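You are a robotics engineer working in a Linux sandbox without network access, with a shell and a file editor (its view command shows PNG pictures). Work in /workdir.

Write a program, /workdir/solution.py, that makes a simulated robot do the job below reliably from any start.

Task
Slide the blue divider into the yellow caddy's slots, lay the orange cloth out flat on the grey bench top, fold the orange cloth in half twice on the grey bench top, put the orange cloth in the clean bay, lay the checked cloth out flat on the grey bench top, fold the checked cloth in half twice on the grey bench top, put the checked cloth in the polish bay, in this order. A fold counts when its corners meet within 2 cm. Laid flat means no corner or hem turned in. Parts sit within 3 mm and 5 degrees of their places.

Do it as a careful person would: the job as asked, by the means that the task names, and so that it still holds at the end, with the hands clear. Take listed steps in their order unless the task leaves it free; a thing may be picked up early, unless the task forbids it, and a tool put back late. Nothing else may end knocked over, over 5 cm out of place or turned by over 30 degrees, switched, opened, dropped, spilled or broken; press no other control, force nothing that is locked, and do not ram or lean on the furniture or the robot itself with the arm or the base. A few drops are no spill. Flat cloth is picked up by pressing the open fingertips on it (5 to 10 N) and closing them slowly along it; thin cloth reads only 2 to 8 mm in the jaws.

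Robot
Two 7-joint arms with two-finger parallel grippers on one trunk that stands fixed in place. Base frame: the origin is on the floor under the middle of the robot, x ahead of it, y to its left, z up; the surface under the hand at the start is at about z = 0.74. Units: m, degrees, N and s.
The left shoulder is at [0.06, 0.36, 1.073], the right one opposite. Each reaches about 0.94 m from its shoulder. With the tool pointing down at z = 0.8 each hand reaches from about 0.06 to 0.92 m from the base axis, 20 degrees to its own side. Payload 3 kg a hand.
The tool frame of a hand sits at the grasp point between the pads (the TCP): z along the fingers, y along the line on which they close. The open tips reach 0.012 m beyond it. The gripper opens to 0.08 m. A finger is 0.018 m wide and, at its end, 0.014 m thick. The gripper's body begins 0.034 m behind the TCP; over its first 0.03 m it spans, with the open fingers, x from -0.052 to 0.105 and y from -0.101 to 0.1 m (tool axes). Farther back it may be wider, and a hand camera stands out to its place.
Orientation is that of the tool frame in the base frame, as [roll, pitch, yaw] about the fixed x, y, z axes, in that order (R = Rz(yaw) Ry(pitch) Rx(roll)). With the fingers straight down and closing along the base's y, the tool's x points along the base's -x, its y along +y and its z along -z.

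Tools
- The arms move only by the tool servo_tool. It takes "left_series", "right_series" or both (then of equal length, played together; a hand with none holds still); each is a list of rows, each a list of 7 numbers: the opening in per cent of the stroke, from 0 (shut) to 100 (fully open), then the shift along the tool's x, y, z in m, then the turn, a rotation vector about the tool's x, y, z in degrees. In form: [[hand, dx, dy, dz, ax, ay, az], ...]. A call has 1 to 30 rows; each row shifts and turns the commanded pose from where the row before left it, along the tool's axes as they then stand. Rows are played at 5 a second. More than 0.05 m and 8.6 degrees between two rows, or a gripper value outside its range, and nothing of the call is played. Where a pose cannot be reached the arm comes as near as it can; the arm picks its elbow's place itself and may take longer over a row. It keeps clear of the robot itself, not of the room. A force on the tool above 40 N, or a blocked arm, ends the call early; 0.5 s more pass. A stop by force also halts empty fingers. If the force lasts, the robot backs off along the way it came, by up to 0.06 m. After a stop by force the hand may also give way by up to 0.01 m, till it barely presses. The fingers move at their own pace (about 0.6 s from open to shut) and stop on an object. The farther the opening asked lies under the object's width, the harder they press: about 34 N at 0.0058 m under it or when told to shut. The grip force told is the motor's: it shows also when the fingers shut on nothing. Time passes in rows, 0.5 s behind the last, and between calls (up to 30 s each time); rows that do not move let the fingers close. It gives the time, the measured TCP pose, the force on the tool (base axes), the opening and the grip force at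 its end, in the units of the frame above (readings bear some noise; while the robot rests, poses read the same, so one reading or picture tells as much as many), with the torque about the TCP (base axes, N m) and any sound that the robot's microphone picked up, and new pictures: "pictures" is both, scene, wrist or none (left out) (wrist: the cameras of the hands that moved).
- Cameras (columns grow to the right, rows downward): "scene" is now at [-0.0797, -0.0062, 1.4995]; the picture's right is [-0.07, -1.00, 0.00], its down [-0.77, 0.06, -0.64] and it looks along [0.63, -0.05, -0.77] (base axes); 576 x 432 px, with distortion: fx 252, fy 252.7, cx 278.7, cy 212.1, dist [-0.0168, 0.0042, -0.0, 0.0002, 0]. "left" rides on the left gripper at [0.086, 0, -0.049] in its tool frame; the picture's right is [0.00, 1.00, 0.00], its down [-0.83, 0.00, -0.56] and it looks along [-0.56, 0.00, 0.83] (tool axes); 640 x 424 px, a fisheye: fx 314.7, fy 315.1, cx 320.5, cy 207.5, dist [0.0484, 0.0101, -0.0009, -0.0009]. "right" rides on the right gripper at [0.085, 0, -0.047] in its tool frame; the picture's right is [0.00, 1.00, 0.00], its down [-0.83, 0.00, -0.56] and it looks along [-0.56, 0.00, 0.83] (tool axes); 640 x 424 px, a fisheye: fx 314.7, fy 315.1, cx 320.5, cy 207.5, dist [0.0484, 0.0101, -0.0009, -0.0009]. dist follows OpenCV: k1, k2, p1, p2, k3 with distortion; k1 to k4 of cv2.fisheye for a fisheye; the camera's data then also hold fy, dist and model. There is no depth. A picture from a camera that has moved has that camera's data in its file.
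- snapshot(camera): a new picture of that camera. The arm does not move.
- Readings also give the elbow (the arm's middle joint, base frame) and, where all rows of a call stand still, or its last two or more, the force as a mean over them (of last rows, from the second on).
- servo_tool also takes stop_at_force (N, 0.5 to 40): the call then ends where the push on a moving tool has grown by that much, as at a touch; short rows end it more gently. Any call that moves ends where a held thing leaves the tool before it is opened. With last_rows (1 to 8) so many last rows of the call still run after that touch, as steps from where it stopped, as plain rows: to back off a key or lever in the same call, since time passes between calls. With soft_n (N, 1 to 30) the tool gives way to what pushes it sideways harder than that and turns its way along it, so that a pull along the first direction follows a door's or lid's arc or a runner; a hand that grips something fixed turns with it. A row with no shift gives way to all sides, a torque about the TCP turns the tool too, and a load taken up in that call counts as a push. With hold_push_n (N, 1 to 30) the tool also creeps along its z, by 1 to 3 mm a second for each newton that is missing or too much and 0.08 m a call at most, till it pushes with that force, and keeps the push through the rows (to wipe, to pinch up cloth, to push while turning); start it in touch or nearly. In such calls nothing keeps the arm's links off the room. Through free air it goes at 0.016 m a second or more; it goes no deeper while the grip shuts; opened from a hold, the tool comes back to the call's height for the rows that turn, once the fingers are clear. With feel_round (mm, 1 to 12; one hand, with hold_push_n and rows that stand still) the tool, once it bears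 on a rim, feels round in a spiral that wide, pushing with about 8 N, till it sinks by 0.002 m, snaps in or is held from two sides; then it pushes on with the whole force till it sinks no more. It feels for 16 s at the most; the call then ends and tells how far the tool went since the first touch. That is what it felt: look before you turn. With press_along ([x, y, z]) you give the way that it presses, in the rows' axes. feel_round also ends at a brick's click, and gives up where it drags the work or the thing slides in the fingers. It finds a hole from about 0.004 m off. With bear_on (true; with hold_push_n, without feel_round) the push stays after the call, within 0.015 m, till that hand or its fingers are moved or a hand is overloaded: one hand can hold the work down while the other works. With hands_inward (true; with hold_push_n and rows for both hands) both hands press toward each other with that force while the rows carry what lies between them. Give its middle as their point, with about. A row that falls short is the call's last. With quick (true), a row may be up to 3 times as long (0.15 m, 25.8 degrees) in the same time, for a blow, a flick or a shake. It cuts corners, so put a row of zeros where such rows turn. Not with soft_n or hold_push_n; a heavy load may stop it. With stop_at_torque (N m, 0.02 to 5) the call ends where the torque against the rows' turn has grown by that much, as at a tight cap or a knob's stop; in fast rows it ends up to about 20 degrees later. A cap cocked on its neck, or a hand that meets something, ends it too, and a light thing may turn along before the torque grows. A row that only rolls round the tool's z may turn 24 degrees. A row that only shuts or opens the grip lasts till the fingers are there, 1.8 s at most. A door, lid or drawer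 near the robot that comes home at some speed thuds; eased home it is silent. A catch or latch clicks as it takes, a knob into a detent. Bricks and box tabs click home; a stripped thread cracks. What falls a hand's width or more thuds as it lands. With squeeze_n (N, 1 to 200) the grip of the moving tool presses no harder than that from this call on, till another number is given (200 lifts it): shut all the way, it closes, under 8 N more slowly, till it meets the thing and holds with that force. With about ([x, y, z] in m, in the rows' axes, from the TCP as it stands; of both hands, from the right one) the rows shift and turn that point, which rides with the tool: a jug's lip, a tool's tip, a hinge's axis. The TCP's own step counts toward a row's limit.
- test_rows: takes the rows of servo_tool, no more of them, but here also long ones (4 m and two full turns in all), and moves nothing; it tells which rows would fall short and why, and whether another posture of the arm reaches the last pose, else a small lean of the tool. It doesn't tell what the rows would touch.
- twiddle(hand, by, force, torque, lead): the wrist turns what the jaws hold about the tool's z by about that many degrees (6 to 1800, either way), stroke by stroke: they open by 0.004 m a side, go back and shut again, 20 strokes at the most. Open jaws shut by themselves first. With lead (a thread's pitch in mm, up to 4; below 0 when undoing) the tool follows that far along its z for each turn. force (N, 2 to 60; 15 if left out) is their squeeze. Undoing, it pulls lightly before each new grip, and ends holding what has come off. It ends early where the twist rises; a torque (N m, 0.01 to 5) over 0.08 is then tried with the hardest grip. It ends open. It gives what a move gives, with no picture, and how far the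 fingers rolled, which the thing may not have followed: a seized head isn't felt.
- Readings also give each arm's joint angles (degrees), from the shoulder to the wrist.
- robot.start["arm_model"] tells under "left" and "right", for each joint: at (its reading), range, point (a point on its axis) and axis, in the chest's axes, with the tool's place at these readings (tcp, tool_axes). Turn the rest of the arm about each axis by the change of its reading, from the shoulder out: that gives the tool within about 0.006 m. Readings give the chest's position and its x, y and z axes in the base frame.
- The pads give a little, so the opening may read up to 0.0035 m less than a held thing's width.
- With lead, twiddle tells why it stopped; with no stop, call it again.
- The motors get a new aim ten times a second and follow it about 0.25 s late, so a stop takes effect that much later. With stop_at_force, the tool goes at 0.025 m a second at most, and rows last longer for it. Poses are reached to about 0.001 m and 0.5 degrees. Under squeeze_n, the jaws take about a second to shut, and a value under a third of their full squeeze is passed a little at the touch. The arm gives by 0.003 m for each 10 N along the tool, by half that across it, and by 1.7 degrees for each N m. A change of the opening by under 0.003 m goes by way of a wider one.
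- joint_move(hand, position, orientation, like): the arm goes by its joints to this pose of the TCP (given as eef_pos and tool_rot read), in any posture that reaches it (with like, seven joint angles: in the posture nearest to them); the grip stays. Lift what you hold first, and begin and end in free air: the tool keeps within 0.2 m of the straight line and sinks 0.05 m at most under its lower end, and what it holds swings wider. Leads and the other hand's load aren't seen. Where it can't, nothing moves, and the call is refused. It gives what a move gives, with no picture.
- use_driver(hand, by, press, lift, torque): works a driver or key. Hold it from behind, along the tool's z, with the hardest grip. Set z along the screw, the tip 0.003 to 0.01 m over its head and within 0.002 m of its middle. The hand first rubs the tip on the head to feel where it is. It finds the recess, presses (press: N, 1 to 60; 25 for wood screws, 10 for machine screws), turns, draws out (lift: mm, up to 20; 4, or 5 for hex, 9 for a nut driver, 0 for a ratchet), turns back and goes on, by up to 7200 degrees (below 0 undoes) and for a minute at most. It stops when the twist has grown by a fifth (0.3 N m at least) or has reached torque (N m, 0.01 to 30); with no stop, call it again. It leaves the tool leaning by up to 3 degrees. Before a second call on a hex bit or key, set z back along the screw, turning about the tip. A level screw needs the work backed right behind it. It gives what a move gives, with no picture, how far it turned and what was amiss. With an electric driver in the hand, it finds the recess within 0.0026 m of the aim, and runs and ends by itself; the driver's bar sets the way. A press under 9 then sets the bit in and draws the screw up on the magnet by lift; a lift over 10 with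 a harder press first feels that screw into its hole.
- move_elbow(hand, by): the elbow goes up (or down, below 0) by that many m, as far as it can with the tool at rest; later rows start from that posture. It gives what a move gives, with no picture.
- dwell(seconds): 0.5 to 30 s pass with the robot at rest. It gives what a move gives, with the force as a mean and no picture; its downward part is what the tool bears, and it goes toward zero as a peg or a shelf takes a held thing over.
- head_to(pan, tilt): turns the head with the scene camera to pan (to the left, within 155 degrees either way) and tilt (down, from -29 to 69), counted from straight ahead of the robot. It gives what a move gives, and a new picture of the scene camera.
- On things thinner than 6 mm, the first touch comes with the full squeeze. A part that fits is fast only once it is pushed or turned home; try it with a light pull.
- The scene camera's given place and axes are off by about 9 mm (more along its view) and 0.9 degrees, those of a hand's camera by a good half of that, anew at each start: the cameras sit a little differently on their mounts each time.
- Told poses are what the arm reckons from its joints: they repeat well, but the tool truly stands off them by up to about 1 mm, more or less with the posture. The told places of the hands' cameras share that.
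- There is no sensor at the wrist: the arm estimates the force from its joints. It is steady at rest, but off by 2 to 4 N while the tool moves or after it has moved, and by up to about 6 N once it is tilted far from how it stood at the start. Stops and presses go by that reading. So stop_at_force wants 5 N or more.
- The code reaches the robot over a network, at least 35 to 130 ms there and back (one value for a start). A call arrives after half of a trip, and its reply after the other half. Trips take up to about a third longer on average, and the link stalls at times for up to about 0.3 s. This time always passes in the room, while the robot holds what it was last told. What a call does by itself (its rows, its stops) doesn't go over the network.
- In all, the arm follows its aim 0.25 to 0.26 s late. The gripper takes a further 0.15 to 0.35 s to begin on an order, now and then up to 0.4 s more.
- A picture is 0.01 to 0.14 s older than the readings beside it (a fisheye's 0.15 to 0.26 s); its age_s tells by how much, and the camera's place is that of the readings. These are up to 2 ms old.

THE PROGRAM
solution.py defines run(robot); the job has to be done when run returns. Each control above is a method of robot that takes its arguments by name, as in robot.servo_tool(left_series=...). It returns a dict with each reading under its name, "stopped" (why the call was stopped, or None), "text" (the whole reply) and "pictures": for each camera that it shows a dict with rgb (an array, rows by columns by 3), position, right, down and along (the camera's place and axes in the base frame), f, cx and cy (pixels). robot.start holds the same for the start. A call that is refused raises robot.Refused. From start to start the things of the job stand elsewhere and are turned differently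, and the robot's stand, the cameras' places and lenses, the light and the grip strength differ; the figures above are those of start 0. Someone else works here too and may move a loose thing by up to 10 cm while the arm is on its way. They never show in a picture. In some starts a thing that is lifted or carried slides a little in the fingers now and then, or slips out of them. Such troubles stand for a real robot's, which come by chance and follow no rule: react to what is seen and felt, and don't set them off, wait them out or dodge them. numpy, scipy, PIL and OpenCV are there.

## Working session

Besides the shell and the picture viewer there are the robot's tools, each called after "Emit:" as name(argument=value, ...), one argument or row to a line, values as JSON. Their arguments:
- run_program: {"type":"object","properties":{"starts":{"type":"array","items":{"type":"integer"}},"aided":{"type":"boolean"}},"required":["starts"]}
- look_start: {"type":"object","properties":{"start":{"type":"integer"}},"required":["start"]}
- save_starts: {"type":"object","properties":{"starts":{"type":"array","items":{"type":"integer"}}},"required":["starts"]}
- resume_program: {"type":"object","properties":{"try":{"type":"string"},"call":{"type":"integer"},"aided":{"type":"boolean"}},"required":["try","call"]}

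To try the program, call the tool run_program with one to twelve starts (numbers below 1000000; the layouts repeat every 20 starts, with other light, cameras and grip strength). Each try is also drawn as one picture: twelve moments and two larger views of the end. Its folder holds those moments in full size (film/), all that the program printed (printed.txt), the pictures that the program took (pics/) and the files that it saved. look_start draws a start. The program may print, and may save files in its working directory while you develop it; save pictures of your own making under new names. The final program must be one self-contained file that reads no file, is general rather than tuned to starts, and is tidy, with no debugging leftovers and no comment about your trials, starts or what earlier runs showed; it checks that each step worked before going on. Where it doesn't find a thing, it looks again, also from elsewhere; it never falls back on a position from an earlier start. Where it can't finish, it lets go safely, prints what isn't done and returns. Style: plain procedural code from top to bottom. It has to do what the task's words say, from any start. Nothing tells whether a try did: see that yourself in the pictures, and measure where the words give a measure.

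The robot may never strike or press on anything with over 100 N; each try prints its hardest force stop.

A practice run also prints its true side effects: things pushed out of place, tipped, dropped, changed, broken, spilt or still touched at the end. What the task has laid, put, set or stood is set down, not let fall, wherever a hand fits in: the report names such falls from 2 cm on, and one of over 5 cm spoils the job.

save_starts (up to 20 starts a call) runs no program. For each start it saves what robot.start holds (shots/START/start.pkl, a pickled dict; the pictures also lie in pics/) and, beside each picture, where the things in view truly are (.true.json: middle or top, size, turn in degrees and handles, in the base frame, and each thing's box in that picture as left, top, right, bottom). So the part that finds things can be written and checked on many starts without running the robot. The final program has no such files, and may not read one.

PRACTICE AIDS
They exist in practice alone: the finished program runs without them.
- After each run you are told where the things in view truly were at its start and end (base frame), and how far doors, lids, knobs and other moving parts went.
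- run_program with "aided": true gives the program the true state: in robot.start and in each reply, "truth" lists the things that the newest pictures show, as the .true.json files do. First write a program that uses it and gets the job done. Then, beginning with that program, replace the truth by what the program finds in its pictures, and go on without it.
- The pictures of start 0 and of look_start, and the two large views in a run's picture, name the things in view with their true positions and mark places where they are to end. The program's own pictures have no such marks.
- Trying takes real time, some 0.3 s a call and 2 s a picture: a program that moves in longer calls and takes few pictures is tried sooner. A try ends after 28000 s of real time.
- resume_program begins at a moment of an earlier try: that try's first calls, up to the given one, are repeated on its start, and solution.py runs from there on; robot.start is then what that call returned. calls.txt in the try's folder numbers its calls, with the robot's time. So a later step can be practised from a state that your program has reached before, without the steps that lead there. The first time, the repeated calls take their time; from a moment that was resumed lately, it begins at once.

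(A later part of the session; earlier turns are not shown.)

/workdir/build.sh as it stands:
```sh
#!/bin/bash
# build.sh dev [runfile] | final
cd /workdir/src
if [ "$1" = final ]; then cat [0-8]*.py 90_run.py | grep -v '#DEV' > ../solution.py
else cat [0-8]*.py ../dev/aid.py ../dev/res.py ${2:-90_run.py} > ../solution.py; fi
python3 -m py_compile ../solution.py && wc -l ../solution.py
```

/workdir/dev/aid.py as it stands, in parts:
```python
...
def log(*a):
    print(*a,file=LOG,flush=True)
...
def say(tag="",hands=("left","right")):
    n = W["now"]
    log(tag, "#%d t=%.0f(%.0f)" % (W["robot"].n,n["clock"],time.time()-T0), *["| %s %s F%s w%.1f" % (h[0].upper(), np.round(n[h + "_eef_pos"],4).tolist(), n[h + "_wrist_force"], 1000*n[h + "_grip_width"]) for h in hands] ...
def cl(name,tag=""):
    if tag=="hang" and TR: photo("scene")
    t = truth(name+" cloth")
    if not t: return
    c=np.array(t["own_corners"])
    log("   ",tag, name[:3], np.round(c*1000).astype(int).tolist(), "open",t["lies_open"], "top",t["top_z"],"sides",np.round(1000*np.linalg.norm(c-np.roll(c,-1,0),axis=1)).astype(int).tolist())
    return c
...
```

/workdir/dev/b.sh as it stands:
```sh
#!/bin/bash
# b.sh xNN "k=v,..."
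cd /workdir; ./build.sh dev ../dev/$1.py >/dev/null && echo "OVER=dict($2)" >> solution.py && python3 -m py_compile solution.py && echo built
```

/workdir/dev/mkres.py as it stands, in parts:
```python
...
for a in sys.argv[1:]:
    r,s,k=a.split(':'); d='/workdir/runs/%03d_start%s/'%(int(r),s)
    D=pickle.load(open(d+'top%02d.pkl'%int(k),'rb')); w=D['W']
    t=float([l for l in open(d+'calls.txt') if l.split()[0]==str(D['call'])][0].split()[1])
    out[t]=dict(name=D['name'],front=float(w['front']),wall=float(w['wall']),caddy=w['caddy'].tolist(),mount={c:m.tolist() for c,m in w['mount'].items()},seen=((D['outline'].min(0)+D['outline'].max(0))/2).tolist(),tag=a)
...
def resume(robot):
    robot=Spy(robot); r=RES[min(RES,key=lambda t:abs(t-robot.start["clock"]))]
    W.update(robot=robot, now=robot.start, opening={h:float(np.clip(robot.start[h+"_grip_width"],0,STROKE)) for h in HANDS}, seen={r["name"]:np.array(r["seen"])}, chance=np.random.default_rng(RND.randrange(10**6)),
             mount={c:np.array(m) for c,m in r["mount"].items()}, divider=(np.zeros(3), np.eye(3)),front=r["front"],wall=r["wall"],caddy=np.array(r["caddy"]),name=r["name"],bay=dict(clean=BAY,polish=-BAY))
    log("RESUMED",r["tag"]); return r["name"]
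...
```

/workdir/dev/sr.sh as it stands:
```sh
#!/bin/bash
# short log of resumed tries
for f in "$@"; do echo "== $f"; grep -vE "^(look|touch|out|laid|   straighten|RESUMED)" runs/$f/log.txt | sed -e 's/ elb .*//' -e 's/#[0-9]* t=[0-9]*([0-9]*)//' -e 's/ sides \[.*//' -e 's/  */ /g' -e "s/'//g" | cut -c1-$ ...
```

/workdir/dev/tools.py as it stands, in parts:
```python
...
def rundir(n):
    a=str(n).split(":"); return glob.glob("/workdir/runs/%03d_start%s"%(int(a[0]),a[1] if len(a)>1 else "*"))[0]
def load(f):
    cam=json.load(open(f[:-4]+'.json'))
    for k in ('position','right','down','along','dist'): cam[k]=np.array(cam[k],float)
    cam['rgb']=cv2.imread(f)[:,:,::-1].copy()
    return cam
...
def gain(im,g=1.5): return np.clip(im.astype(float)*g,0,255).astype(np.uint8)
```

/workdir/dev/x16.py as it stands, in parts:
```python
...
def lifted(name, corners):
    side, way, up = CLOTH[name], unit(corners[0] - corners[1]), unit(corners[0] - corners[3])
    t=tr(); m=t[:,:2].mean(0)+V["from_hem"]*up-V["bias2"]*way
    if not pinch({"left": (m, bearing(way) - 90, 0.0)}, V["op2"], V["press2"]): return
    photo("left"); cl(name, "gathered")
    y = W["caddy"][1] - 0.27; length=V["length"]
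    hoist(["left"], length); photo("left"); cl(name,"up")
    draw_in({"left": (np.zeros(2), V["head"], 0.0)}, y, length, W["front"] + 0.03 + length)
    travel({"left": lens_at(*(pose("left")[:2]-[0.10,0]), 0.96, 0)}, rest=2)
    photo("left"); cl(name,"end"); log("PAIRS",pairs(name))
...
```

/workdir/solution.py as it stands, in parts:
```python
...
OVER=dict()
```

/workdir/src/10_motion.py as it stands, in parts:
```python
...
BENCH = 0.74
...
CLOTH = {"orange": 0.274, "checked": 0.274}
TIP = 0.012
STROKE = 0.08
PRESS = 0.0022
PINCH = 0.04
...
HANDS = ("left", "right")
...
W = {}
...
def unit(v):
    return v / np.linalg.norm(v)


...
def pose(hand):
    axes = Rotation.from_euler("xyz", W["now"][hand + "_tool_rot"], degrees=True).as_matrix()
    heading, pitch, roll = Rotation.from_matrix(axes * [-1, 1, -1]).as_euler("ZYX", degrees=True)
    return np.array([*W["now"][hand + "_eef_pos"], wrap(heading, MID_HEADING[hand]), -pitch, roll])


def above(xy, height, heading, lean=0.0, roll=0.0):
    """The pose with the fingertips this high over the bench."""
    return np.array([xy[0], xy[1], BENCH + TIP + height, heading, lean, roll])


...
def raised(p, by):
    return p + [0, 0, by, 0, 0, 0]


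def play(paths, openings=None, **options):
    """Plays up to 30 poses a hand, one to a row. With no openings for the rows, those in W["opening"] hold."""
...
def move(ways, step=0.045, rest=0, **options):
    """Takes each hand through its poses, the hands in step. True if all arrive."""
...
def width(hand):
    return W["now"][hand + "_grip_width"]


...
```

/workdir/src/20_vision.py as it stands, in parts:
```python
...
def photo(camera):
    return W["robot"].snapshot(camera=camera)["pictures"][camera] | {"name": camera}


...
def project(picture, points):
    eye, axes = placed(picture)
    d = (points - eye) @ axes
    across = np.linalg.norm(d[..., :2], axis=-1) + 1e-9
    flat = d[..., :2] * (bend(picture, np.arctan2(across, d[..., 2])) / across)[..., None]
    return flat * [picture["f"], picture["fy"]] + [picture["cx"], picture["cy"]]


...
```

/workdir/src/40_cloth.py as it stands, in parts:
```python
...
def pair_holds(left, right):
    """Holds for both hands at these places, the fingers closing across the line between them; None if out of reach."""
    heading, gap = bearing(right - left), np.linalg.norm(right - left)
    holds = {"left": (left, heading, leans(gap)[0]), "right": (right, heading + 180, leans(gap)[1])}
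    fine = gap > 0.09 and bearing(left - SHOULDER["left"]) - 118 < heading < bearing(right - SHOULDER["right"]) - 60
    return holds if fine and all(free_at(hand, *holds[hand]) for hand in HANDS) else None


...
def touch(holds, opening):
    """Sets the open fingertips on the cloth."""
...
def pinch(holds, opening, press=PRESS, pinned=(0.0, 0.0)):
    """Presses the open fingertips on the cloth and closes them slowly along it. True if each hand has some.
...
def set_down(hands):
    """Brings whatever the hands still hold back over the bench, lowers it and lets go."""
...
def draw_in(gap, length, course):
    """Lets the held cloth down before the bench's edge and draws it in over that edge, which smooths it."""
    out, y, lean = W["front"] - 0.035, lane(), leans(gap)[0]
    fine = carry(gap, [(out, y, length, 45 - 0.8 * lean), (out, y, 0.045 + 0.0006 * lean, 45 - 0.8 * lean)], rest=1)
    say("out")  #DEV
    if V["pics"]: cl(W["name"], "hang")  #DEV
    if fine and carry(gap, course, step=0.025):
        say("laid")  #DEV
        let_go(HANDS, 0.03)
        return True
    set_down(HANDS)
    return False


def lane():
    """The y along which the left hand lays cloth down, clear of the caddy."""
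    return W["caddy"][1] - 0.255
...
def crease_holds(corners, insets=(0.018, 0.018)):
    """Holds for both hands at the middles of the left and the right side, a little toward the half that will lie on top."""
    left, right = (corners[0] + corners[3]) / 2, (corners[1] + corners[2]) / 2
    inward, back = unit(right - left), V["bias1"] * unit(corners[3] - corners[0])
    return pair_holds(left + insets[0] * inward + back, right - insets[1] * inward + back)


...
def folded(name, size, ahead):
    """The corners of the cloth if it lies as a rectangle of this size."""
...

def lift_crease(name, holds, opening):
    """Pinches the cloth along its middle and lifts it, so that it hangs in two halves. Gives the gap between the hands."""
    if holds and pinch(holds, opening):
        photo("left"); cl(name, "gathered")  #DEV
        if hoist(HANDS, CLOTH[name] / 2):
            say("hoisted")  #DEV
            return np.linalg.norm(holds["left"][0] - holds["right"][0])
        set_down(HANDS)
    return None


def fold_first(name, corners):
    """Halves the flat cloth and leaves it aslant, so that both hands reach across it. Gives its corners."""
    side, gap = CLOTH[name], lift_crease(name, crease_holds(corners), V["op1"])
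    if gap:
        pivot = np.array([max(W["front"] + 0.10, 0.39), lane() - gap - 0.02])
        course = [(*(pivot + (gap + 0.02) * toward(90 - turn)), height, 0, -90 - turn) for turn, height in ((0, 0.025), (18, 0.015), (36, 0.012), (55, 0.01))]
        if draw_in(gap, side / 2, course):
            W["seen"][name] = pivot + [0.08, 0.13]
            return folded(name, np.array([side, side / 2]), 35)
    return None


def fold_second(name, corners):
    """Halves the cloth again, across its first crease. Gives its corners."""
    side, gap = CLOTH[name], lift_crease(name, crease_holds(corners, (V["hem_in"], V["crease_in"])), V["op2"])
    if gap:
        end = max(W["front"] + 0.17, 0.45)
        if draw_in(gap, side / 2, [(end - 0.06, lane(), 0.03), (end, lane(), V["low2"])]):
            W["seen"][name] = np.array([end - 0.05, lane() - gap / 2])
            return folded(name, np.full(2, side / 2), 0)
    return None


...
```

View /workdir/view/m.png

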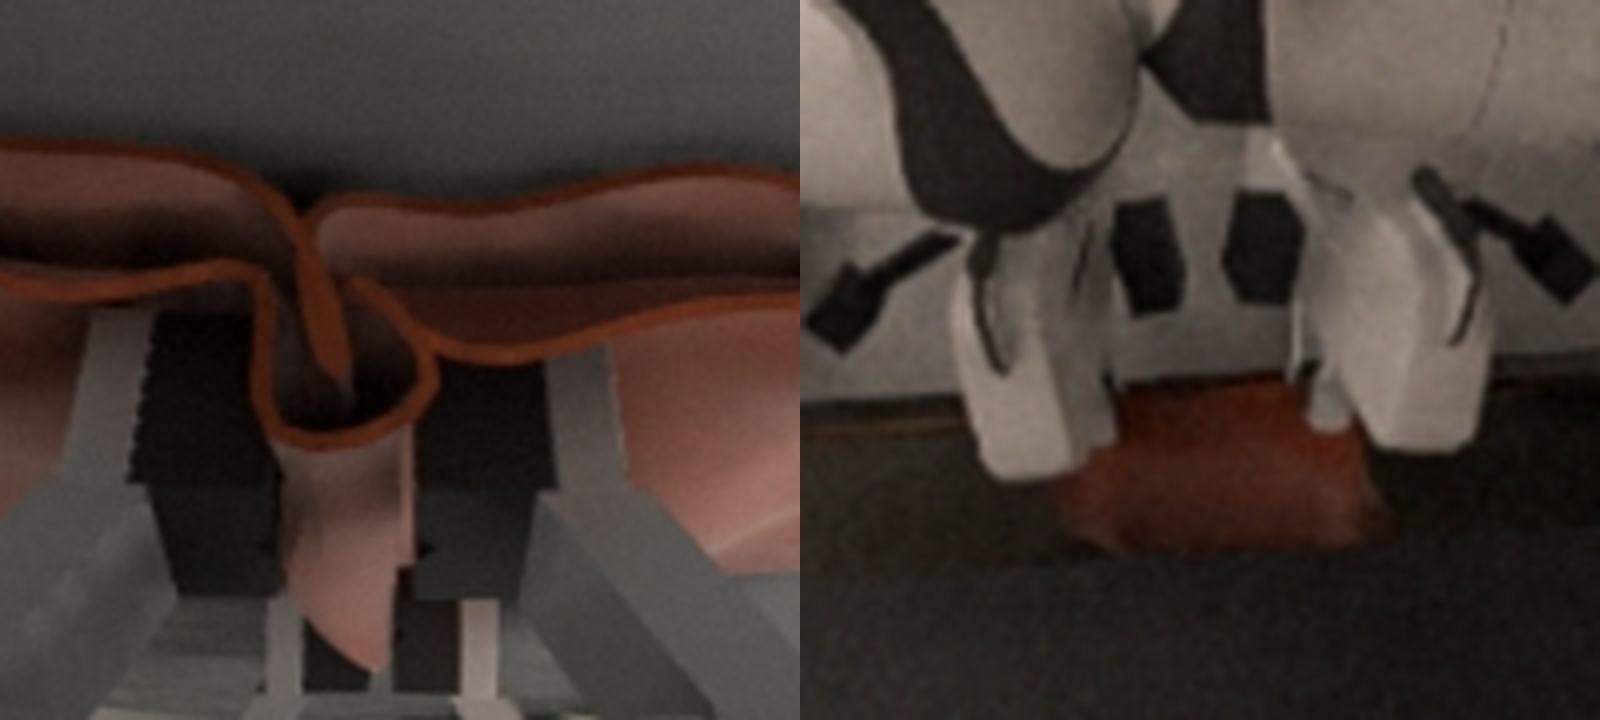

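```bash
cd /workdir; cat dev/tools.py | head -40; ls runs/026_start0/pics | head -30; cat runs/026_start0/pics/158_left.json | head -c 900; grep -h "^pinch" runs/0[0-2]*/log.txt | grep -oE "w[0-9.]+" | sort -t w -k2 -n | uniq -c | awk '{printf "%s:%s ",$2,$1}'
```

```text
import glob, json, os, numpy as np, cv2
from base import *
def rundir(n):
    a=str(n).split(":"); return glob.glob("/workdir/runs/%03d_start%s"%(int(a[0]),a[1] if len(a)>1 else "*"))[0]
def load(f):
    cam=json.load(open(f[:-4]+'.json'))
    for k in ('position','right','down','along','dist'): cam[k]=np.array(cam[k],float)
    cam['rgb']=cv2.imread(f)[:,:,::-1].copy()
    return cam
def pic(n,i): return load(glob.glob(rundir(n)+f'/pics/{i:03d}_*.png')[0])
def top(cam,x0,x1,y0,y1,z=0.742,res=0.001,marks=()):
    xs=np.arange(x1,x0,-res); ys=np.arange(y1,y0,-res)
    P=np.stack(np.broadcast_arrays(xs[:,None],ys[None,:],z),-1)
    uv=project(cam,P).astype(np.float32)
    im=cv2.remap(cam['rgb'][:,:,::-1].copy(),uv[...,0],uv[...,1],cv2.INTER_CUBIC)
    for i,m in enumerate(marks):
        q=on_level(cam,project(cam,np.array(m)),z) if len(m)==3 else m
        c=(int((y1-q[1])/res),int((x1-q[0])/res))
        cv2.circle(im,c,3,(0,255,255),1); cv2.putText(im,str(i),(c[0]+4,c[1]-4),0,0.5,(0,255,255),1)
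    return im
def gain(im,g=1.5): return np.clip(im.astype(float)*g,0,255).astype(np.uint8)
136_right.json
136_right.png
138_right.json
138_right.png
143_left.json
143_left.png
146_scene.json
146_scene.png
154_right.json
154_right.png
158_left.json
158_left.png
162_scene.json
162_scene.png
167_right.json
167_right.png
{"position": [0.391, -0.0256, 0.781], "right": [0.8167, 0.5771, -0.0039], "down": [0.3736, -0.5236, 0.7657], "along": [0.4398, -0.6268, -0.6432], "f": 314.7, "cx": 320.5, "cy": 207.5, "fy": 315.1, "dist": [0.0484, 0.0101, -0.0009, -0.0009], "model": "fisheye", "age_s": 0.16}w0.0:82 w0.5:1 w0.6:1 w0.7:1 w0.8:3 w1.0:2 w1.2:2 w1.3:1 w1.4:2 w1.6:4 w1.7:2 w1.8:9 w1.9:10 w2.0:11 w2.1:15 w2.2:28 w2.3:26 w2.4:86 w2.5:58 w2.6:52 w2.7:43 w2.8:23 w2.9:46 w3.0:23 w3.1:35 w3.2:57 w3.3:1 w3.4:22 w3.5:11 w3.6:14 w3.7:12 w3.8:13 w3.9:2 w4.0:10 w4.1:8 w4.2:9 w4.3:12 w4.4:9 w4.5:3 w4.6:6 w4.7:2 w4.8:7 w4.9:6 w5.0:1 w5.1:6 w5.2:4 w5.3:1 w5.4:6 w5.5:3 w5.6:3 w5.7:1 w5.8:2 w5.9:2 w6.0:3 w6.1:4 w6.2:3 w6.3:1 w6.4:1 w6.5:7 w6.7:5 w6.8:5 w7.0:4 w7.1:1 w7.2:3 w7.3:3 w7.4:3 w7.5:1 w7.6:2 w7.7:5 w7.9:1 w8.0:2 w8.1:2 w8.2:1 w8.3:1 w8.4:5 w8.5:1 w8.6:2 w8.7:1 w8.8:2 w8.9:2 w9.0:4 w9.1:1 w9.2:1 w9.5:3 w9.6:6 w9.7:1 w9.8:3 w9.9:1 w10.0:2 w10.1:1 w10.3:3 w10.4:1 w10.5:5 w10.6:3 w10.7:1 w10.8:4 w10.9:3 w11.0:1 w11.1:1 w11.2:2 w11.3:2 w11.4:1 w11.5:2 w11.6:2 w11.7:1 w11.9:1 w12.0:1 w12.2:2 w12.3:1 w12.4:2 w12.6:2 w12.9:2 w13.0:1 w13.1:2 w13.2:2 w13.5:2 w13.6:1 w13.8:1 w14.2:1 w14.4:1 w14.6:1 w15.5:1 w15.8:1 w19.4:1 w20.2:1 w22.7:1 w23.2:1 w23.4:1 w23.5:1 w26.2:1 w27.3:1 w28.8:1 w29.0:2 w29.6:1 w31.6:1 w38.4:3 w39.6:1 w40.3:1 w40.4:1 w42.4:1 w49.9:1 w55.7:1 
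```

```bash
cd /workdir; cat > dev/t_hem.py <<'E'
import sys; sys.path.insert(0,'/workdir/dev')
from tools import *
# hem plane views: file, TCP xy, heading, distance of the hem behind the TCP
def plane(f,tcp,heading,back):
    cam=load(f); h=np.array([np.cos(np.radians(heading)),np.sin(np.radians(heading)),0]); s=np.array([h[1],-h[0],0])
    a,z=np.meshgrid(np.arange(-0.08,0.08,0.0001),np.arange(0.775,0.735,-0.0001))
    P=np.array([*tcp,0])-back*h+a[...,None]*s+z[...,None]*[0,0,1]
    uv=project(cam,P).astype(np.float32)
    im=cv2.remap(cam['rgb'][:,:,::-1].copy(),uv[...,0],uv[...,1],cv2.INTER_CUBIC)
    im=gain(im,1.7)
    for k in range(0,1600,100): cv2.line(im,(k,385),(k,400),(0,255,255),1)
    return im
ims=[plane('/workdir/runs/026_start0/pics/143_left.png',(0.526,-0.0156),-88.5,0.018),plane('/workdir/runs/026_start0/pics/158_left.png',(0.4469,-0.1041),-54,0.02)]
cv2.imwrite('/workdir/view/m.png',np.vstack(ims))
E
python3 dev/t_hem.py
```

```text
(no output)
```

View /workdir/view/m.png

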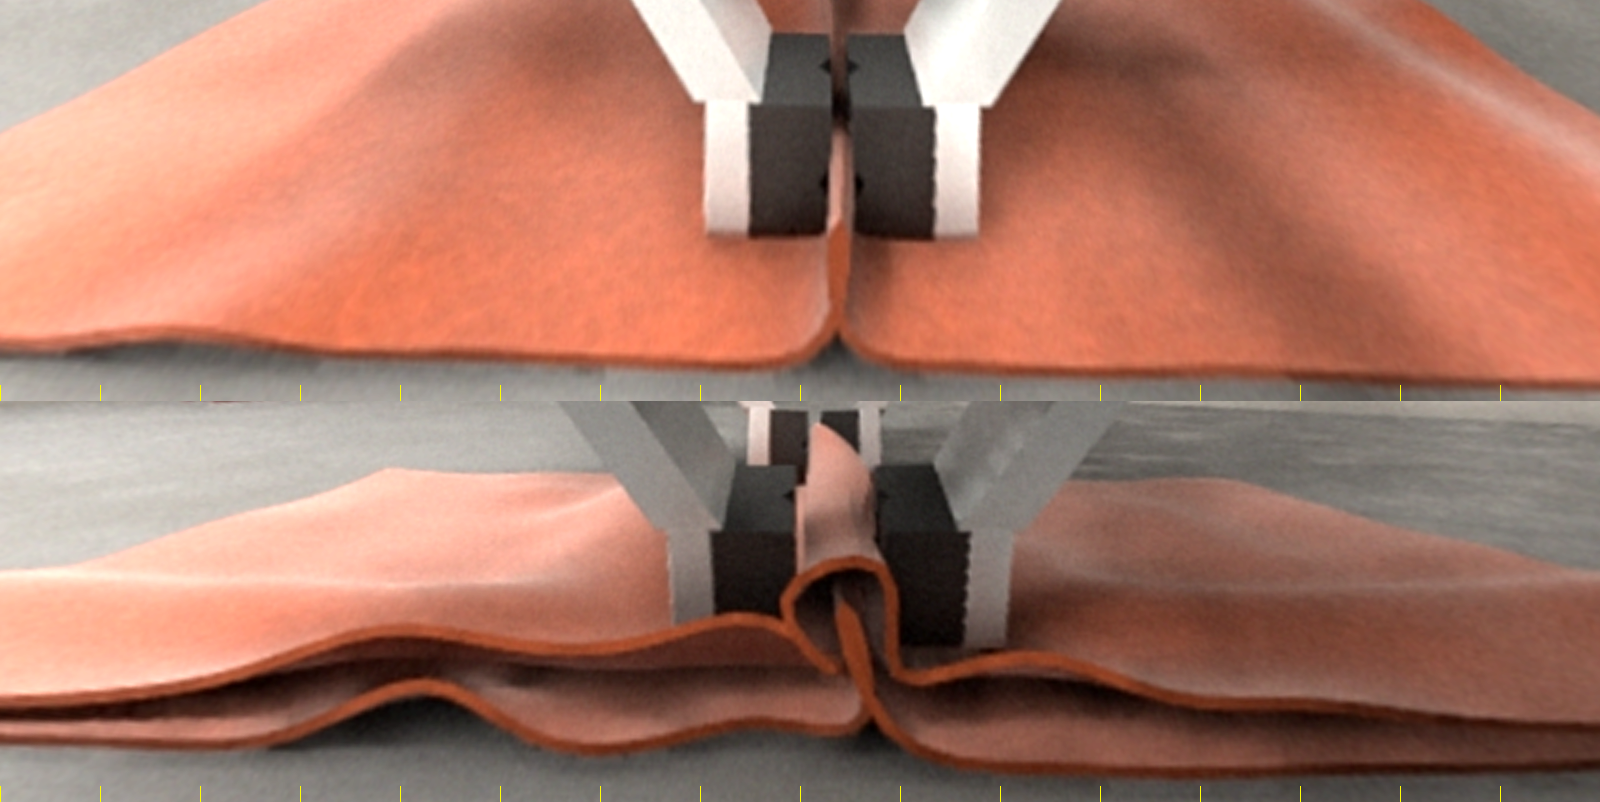

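```bash
cd /workdir
python3 - <<'E'
p='src/10_motion.py'; s=open(p).read()
s=s.replace('''    return np.array([xy[0], xy[1], BENCH + TIP + height, heading, lean, roll])''','''    under = TIP * np.cos(np.radians(lean)) + FINGER / 2 * abs(np.sin(np.radians(lean)))
    return np.array([xy[0], xy[1], BENCH + under + height, heading, lean, roll])''')
s=s.replace("TIP = 0.012\n","TIP = 0.012\nFINGER = 0.018\n")
open(p,'w').write(s)
p='src/40_cloth.py'; s=open(p).read()
s=s.replace('''def lift_crease(name, holds, opening):''','''def lift_crease(name, holds, opening, press):''')
s=s.replace('''    if holds and pinch(holds, opening):
        photo("left"); cl(name, "gathered")  #DEV
''','''    for wider in (0, -0.006, 0.005):
        if not holds or not pinch(holds, opening + wider, press):
            continue
        photo("left"); cl(name, "gathered")  #DEV
        if max(width(hand) for hand in HANDS) > 0.0055:
            gaps = np.linspace(0.01, opening + wider, 8)
            play({hand: [raised(pose(hand), -0.0002 * (i % 2)) for i in range(8)] for hand in HANDS}, gaps)
            move({hand: raised(pose(hand), 0.02) for hand in HANDS}, step=0.01)
            photo("left"); cl(name, "restored")  #DEV
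            continue
''')
s=s.replace('''        set_down(HANDS)
    return None


def fold_first''','''        set_down(HANDS)
        break
    return None


def fold_first''')
s=s.replace('V["op1"])','V["op1"], PRESS)').replace('V["op2"])','V["op2"], V["press2"])')
s=s.replace('''    inward, back = unit(right - left), V["bias1"] * unit(corners[3] - corners[0])
    return pair_holds(left + insets[0] * inward + back, right - insets[1] * inward + back)''','''    inward = unit(right - left)
    return pair_holds(left + insets[0] * inward, right - insets[1] * inward)''').replace(", a little toward the half that will lie on top.",".")
open(p,'w').write(s)
E
cat > dev/x18.py <<'E'
V = dict(pics=True, stride=0.005,op1=0.048,op2=0.044,hem_in=0.02,crease_in=0.016,low2=0.018,press2=0.001,first=False)
def run(robot):
    name=resume(robot); W["opening"].update(left=STROKE,right=STROKE)
    V.update(OVER); log("VARIANT",OVER)
    if V["first"]:
        corners=folded(name,np.full(2,0.274),0); log(np.round(corners,4).tolist())
        corners=fold_first(name,corners)
    else: corners=folded(name, np.array([0.274, 0.137]), 35)
    if corners is not None:
        log(np.round(corners,4).tolist())
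        corners=fold_second(name,corners)
E
python3 dev/mkres.py 12:0:12 26:0:2 12:11:16 12:1:11; dev/b.sh x18 ""
```

```text
12:0:12 call 107 215.1
26:0:2 call 16 25.7
12:11:16 call 136 311.8
12:1:11 call 124 273.4
built
```

```bash
cd /workdir; sed -i "s/r,s,k=a.split(':');/r,s,k,*o=a.split(':');/; s/    t=float(\[l for l in open/    D['call']+=int(o[0]) if o else 0\n    t=float([l for l in open/" dev/mkres.py; python3 dev/mkres.py 12:0:12 26:0:2:107 12:11:16 12:1:11; dev/b.sh x18 ""
```

```text
12:0:12 call 107 215.1
26:0:2:107 call 123 246.6
12:11:16 call 136 311.8
12:1:11 call 124 273.4
built
```

Emit:
resume_program(
  try="026_start0",
  call=123,
  aided=true,
)

```text
start 0: the program ran to its end; ended at 278 s after 14 calls; force stops 0; side effects: none; picture: runs/027_start0/film.png
truly, at the start (base frame, m): blue divider middle [0.489, 0.421, 0.78], turned -70.0 degrees; orange cloth middle [0.412, -0.271, 0.758], its own corners [[0.389, -0.289, 0.741], [0.35, -0.206, 0.741], [0.438, -0.183, 0.741], [0.485, -0.351, 0.741]], 30% lying open; grey bench top top [0.645, 0.295, 0.74], turned 90.0 degrees; clean bay top [0.57, 0.25, 0.744], turned -180.0 degrees; checked cloth middle [0.638, -0.255, 0.757], its own corners [[0.694, -0.303, 0.744], [0.683, -0.192, 0.743], [0.63, -0.143, 0.744], [0.603, -0.316, 0.745]], 27% lying open; polish bay top [0.38, 0.25, 0.744], turned -180.0 degrees; yellow wiper caddy middle [0.475, 0.25, 0.767], turned -180.0 degrees; divider rest middle [0.489, 0.421, 0.751], turned -70.0 degrees
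truly, at the end (base frame, m): blue divider middle [0.489, 0.421, 0.78], turned -70.0 degrees; orange cloth middle [0.392, -0.064, 0.745], its own corners [[0.336, 0.014, 0.742], [0.337, 0.01, 0.741], [0.3, -0.054, 0.745], [0.295, -0.049, 0.747]], 29% lying open; grey bench top top [0.645, 0.295, 0.74], turned 90.0 degrees; clean bay top [0.57, 0.25, 0.744], turned -180.0 degrees; checked cloth middle [0.771, -0.438, 0.759], its own corners [[0.738, -0.497, 0.741], [0.795, -0.463, 0.741], [0.767, -0.404, 0.741], [0.729, -0.39, 0.741]], 21% lying open; polish bay top [0.38, 0.25, 0.744], turned -180.0 degrees; yellow wiper caddy middle [0.475, 0.25, 0.767], turned -180.0 degrees; divider rest middle [0.489, 0.421, 0.751], turned -70.0 degrees
```

```bash
cd /workdir; dev/sr.sh 027_start0; ls runs/027_start0/pics | grep png | tail -5
```

```text
== 027_start0
VARIANT {}
 seen ora [[324, -162, 743], [548, -5, 745], [550, -7, 741], [322, -163, 741]] open 0.52 top 0.749
FOLDED [0.27 0.14] corners [6. 3. 2. 5.] sides 4 quad [131. 273. 136. 281.] PAIRS [ 3. 5. 274. 274. 276. 276.]
[[0.5525, -0.0068], [0.6255, -0.1159], [0.4012, -0.2711], [0.319, -0.1624]]
pinch | L [0.4473, -0.1011, 0.7564] F[-0.2, -0.6, 6.4] w2.2 | R [0.5048, -0.1802, 0.7559] F[0.3, -0.1, 8.0] w3.5
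 gathered ora [[339, -154, 743], [533, -15, 746], [545, -17, 741], [333, -164, 742]] open 0.47 top 0.759
hoisted | L [0.4474, -0.1, 0.8905] F[0.6, -0.6, -0.2] w2.2 | R [0.5043, -0.1805, 0.8906] F[0.8, 0.6, -0.3] w3.5
 hang ora [[194, 13, 679], [216, 2, 675], [203, -54, 640], [198, -53, 637]] open 0.1 top 0.81
 seen ora [[336, 14, 742], [337, 10, 741], [300, -54, 745], [295, -49, 747]] open 0.29 top 0.767
FOLDED [0.14 0.14] corners [4. 6. 4. 6.] sides 27 quad [132. 167. 156. 128.] PAIRS [ 4. 7. 73. 74. 75. 77.]
155_right.png
157_right.png
162_left.png
165_scene.png
170_right.png
```

```bash
cd /workdir; cat > dev/t_hem.py <<'E'
import sys,re; sys.path.insert(0,'/workdir/dev')
from tools import *
# views on the vertical plane `back` behind the TCP of the camera's hand: RUN:START:NNN_cam ...
def plane(f,back=0.02):
    cam=load(f); r,d,a=cam['right'],cam['down'],cam['along']
    X=-0.83*d-0.56*a; Z=-0.56*d+0.83*a
    tcp=cam['position']-0.086*X+0.049*Z
    h=np.cross([0,0,1],r); h/=np.linalg.norm(h); s=np.array([h[1],-h[0],0])
    a,z=np.meshgrid(np.arange(-0.08,0.08,0.0002),np.arange(0.78,0.735,-0.0002))
    P=np.array([*tcp[:2],0])-back*h+a[...,None]*s+z[...,None]*[0,0,1]
    uv=project(cam,P).astype(np.float32)
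    im=cv2.remap(cam['rgb'][:,:,::-1].copy(),uv[...,0],uv[...,1],cv2.INTER_CUBIC)
    im=gain(im,120/np.median(im))
    cv2.putText(im,f.split('/')[-3]+' '+f.split('/')[-1],(5,15),0,0.5,(255,255,255),1)
    return im
ims=[plane('%s/pics/%s.png'%(rundir(a.rsplit(':',1)[0]),a.rsplit(':',1)[1])) for a in sys.argv[1:]]
if len(ims)%2: ims.append(ims[0]*0)
cv2.imwrite('/workdir/view/m.png',np.vstack([np.hstack(ims[i:i+2]) for i in range(0,len(ims),2)]))
E
python3 dev/t_hem.py 27:0:162_left 26:0:158_left 25:0:$(ls runs/025_start0/pics | grep left.png | sed -n 2p | sed s/.png//)
```

```text
(no output)
```

View /workdir/view/m.png

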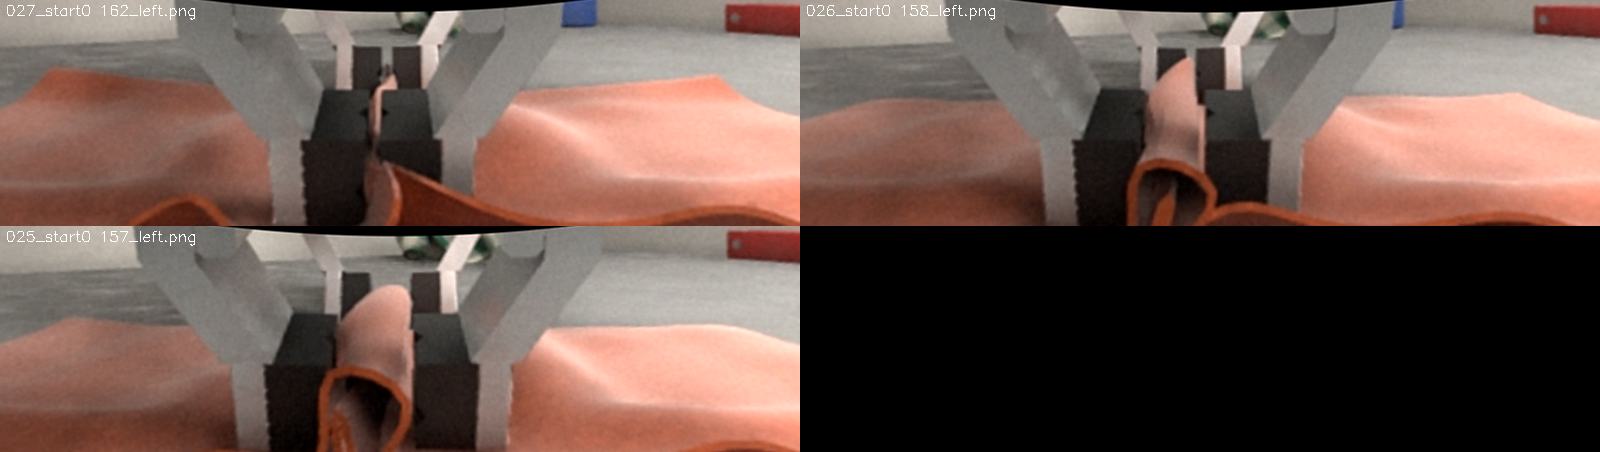

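```bash
cd /workdir; cat > dev/t_hem.py <<'E'
import sys,re; sys.path.insert(0,'/workdir/dev')
from tools import *
# crops round the fingertips: RUN:START:NNN_cam ...
def crop(f):
    im=cv2.imread(f); im=gain(im,110/np.median(im))
    im=cv2.resize(im[215:385,130:510][::-1,::-1],None,fx=2,fy=2,interpolation=cv2.INTER_CUBIC)
    cv2.putText(im,f.split('/')[-3]+' '+f.split('/')[-1],(5,330),0,0.5,(255,255,255),1)
    return im
ims=[crop('%s/pics/%s.png'%(rundir(a.rsplit(':',1)[0]),a.rsplit(':',1)[1])) for a in sys.argv[1:]]
if len(ims)%2: ims.append(ims[0]*0)
cv2.imwrite('/workdir/view/m.png',np.vstack([np.hstack(ims[i:i+2]) for i in range(0,len(ims),2)]))
E
python3 dev/t_hem.py 27:0:162_left 26:0:158_left 25:0:157_left 26:0:143_left
```

```text
(no output)
```

View /workdir/view/m.png

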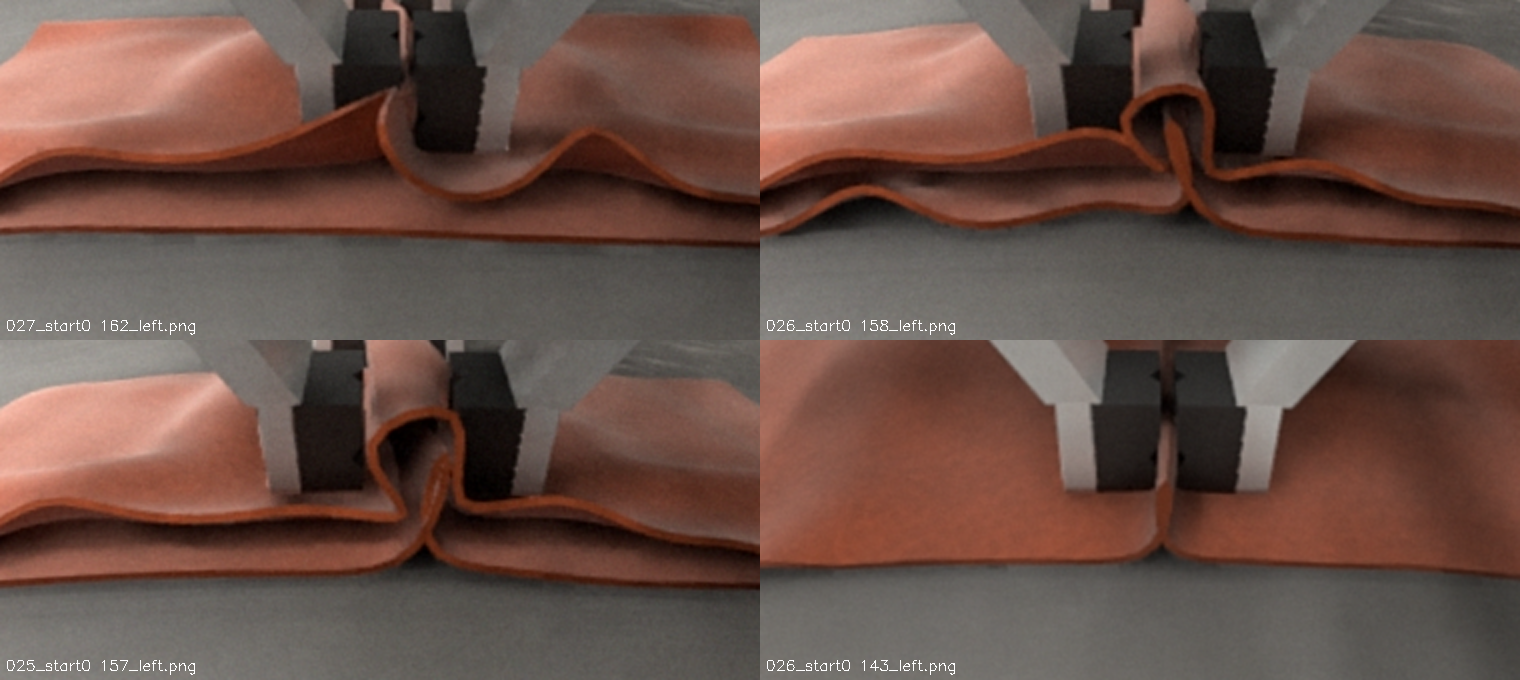

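```bash
cd /workdir; cat > dev/x19.py <<'E'
V = dict(pics=True, stride=0.005,hem_in=0.02,crease_in=0.016)
def stroke(start, gaps, presses):
    for _ in range(3):
        if not play({h:[raised(start[h],-p-0.0002*(i%2)) for i,p in enumerate(presses)] for h in start}, gaps, squeeze_n=30): break
        g=max(width(h) for h in start); keep=[i for i,x in enumerate(gaps) if x<g] or [len(gaps)-1]
        gaps=[gaps[i] for i in keep]+[gaps[-1]]; presses=[presses[i] for i in keep]+[presses[-1]]
def ramp(a,b): return list(np.linspace(a,b,int(abs(a-b)/V["stride"])+2))
def attempt(name,holds,op,press,mid=None,op2=None,press2=None):
    touch(holds,op); start={h:pose(h) for h in holds}
    if mid is None:
        g=[op]+ramp(op,0)+[0,0]; stroke(start,g,[press]*len(g)); total=op
    else:
        g=[op]+ramp(op,mid); stroke(start,g,[press]*len(g))
        g=[mid,mid,op2,op2,op2]; stroke(start,g,[-0.004,-0.008,-0.008,-0.0085,-0.003])
        photo("left")
        g=[op2]+ramp(op2,0)+[0,0]; stroke(start,g,[press2]*len(g)); total=op-mid+op2
    say("RESULT %s"%[op,press,mid,op2,press2]); photo("left"); cl(name,"gathered")
    g=list(np.linspace(0.008,total+0.002,9))+[total+0.002]
    play({h:[raised(start[h],-press-0.0002*(i%2)) for i in range(len(g))] for h in start}, g)
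    move({h:raised(start[h],0.02) for h in start},step=0.01)
def run(robot):
    name=resume(robot); W["opening"].update(left=STROKE,right=STROKE)
    V.update(OVER); log("VARIANT",OVER)
    for group in V["groups"]:
        corners=folded(name, np.array([0.274, 0.137]), 35)
        if corners is None: return
        holds=crease_holds(corners,(V["hem_in"],V["crease_in"]))
        for a in group: attempt(name,holds,*a)
    folded(name, np.array([0.274, 0.137]), 35)
E
dev/b.sh x19 "groups=[[(0.046,0.005),(0.042,0.005),(0.05,0.005)],[(0.056,0.004,0.038,0.024,0.002),(0.056,0.004,0.036,0.02,0.002),(0.046,0.003)]]"
```

```text
built
```

Emit:
resume_program(
  try="026_start0",
  call=123,
  aided=true,
)

```text
start 0: the program ran to its end; ended at 353 s after 49 calls; force stops 0; side effects: none; picture: runs/028_start0/film.png
truly, at the start (base frame, m): blue divider middle [0.489, 0.421, 0.78], turned -70.0 degrees; orange cloth middle [0.412, -0.271, 0.758], its own corners [[0.389, -0.289, 0.741], [0.35, -0.206, 0.741], [0.438, -0.183, 0.741], [0.485, -0.351, 0.741]], 30% lying open; grey bench top top [0.645, 0.295, 0.74], turned 90.0 degrees; clean bay top [0.57, 0.25, 0.744], turned -180.0 degrees; checked cloth middle [0.638, -0.255, 0.757], its own corners [[0.694, -0.303, 0.744], [0.683, -0.192, 0.743], [0.63, -0.143, 0.744], [0.603, -0.316, 0.745]], 27% lying open; polish bay top [0.38, 0.25, 0.744], turned -180.0 degrees; yellow wiper caddy middle [0.475, 0.25, 0.767], turned -180.0 degrees; divider rest middle [0.489, 0.421, 0.751], turned -70.0 degrees
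truly, at the end (base frame, m): blue divider middle [0.489, 0.421, 0.78], turned -70.0 degrees; orange cloth middle [0.466, -0.135, 0.742], its own corners [[0.322, -0.173, 0.743], [0.523, -0.003, 0.746], [0.537, -0.003, 0.741], [0.32, -0.172, 0.741]], 51% lying open; grey bench top top [0.645, 0.295, 0.74], turned 90.0 degrees; clean bay top [0.57, 0.25, 0.744], turned -180.0 degrees; checked cloth middle [0.771, -0.438, 0.759], its own corners [[0.738, -0.497, 0.741], [0.795, -0.463, 0.741], [0.767, -0.404, 0.741], [0.729, -0.39, 0.741]], 21% lying open; polish bay top [0.38, 0.25, 0.744], turned -180.0 degrees; yellow wiper caddy middle [0.475, 0.25, 0.767], turned -180.0 degrees; divider rest middle [0.489, 0.421, 0.751], turned -70.0 degrees
```

```bash
cd /workdir; dev/sr.sh 028_start0; python3 dev/t_hem.py $(ls runs/028_start0/pics | grep left.png | awk -F_ '$1+0>156' | sed -e 's/.png//' -e 's/^/28:0:/')
```

```text
== 028_start0
VARIANT {groups: [[(0.046, 0.005), (0.042, 0.005), (0.05, 0.005)], [(0.056, 0.004, 0.038, 0.024, 0.002), (0.056, 0.004, 0.036, 0.02, 0.002), (0.046, 0.003)]]}
 seen ora [[324, -162, 743], [548, -5, 745], [550, -7, 741], [322, -163, 741]] open 0.52 top 0.749
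FOLDED [0.27 0.14] corners [6. 3. 2. 6.] sides 4 quad [132. 273. 137. 280.] PAIRS [ 3. 5. 274. 274. 276. 276.]
RESULT [0.046, 0.005, None, None, None] | L [0.4493, -0.1018, 0.7563] F[2.5, -2.1, 13.0] w3.8 | R [0.5063, -0.1812, 0.7557] F[0.7, 0.5, 14.7] w3.8
 gathered ora [[340, -154, 743], [533, -16, 745], [536, -18, 741], [338, -155, 741]] open 0.45 top 0.758
 SHORT [[0.001, 0.003, 0.012, 0.0, 0.6, 0.0], [0.005, 0.001, 0.011, 0.1, 0.4, 0.2]] stops so far: 2, the hardest at 40 N
 STOP call 11 stopped in row 8 (left hand): the held thing left the tool; the commanded pose is now the measured one
RESULT [0.042, 0.005, None, None, None] | L [0.4481, -0.1032, 0.7565] F[0.8, -0.7, 12.8] w4.3 | R [0.5061, -0.1819, 0.7557] F[-0.8, -0.7, 16.1] w3.5
 gathered ora [[338, -153, 743], [532, -15, 745], [535, -17, 741], [335, -154, 741]] open 0.46 top 0.757
 SHORT [[0.003, 0.001, 0.011, 0.1, 0.5, 0.2], [0.004, 0.001, 0.011, 0.0, 0.4, 0.6]] stops so far: 2, the hardest at 40 N
RESULT [0.05, 0.005, None, None, None] | L [0.4488, -0.1021, 0.7564] F[2.3, 0.7, 13.2] w8.9 | R [0.5056, -0.1817, 0.7562] F[-1.7, -1.4, 14.1] w6.5
 gathered ora [[340, -156, 743], [519, -17, 745], [530, -17, 741], [337, -157, 741]] open 0.45 top 0.76
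 SHORT [[0.003, 0.002, 0.012, 0.3, 0.5, 0.5], [0.006, 0.002, 0.012, 0.1, 0.3, 0.1]] stops so far: 2, the hardest at 40 N
 seen ora [[323, -167, 743], [537, -6, 746], [545, -7, 741], [320, -166, 741]] open 0.51 top 0.752
FOLDED [0.27 0.14] corners [8. 3. 7. 6.] sides 5 quad [133. 266. 137. 279.] PAIRS [ 4. 9. 268. 270. 274. 276.]
RESULT [0.056, 0.004, 0.038, 0.024, 0.002] | L [0.4445, -0.1028, 0.7567] F[2.3, 0.2, 9.9] w4.1 | R [0.5022, -0.1798, 0.7556] F[-1.9, -0.1, 11.1] w3.2
 gathered ora [[334, -157, 743], [510, -19, 742], [530, -17, 741], [332, -156, 741]] open 0.45 top 0.76
 SHORT [[0.002, 0.003, 0.009, 0.0, 0.3, 0.2], [0.003, 0.001, 0.007, 0.3, 0.3, 0.1]] stops so far: 2, the hardest at 40 N
RESULT [0.056, 0.004, 0.036, 0.02, 0.002] | L [0.444, -0.1026, 0.7569] F[0.5, 0.4, 9.7] w6.7 | R [0.5023, -0.1801, 0.7559] F[0.2, -0.1, 10.5] w3.5
 gathered ora [[333, -164, 743], [512, -15, 746], [528, -14, 741], [330, -162, 741]] open 0.45 top 0.761
 SHORT [[0.001, 0.002, 0.008, 0.0, 0.6, 0.1], [0.001, 0.0, 0.008, 0.0, 0.1, 0.3]] stops so far: 2, the hardest at 40 N
RESULT [0.046, 0.003, None, None, None] | L [0.4434, -0.1023, 0.7564] F[-0.5, -0.4, 10.3] w10.8 | R [0.504, -0.18, 0.7559] F[0.9, 2.6, 10.5] w3.5
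 gathered ora [[337, -164, 743], [508, -14, 746], [523, -13, 741], [334, -162, 741]] open 0.45 top 0.759
 SHORT [[0.001, 0.002, 0.008, 0.0, 0.5, 0.0], [0.002, 0.001, 0.007, 0.3, 0.4, 0.5]] stops so far: 2, the hardest at 40 N
 seen ora [[322, -173, 743], [523, -3, 746], [537, -3, 741], [320, -172, 741]] open 0.51 top 0.754
FOLDED [0.27 0.14] corners [10. 5. 6. 7.] sides 4 quad [133. 268. 137. 278.] PAIRS [ 3. 15. 263. 264. 274. 275.]
```

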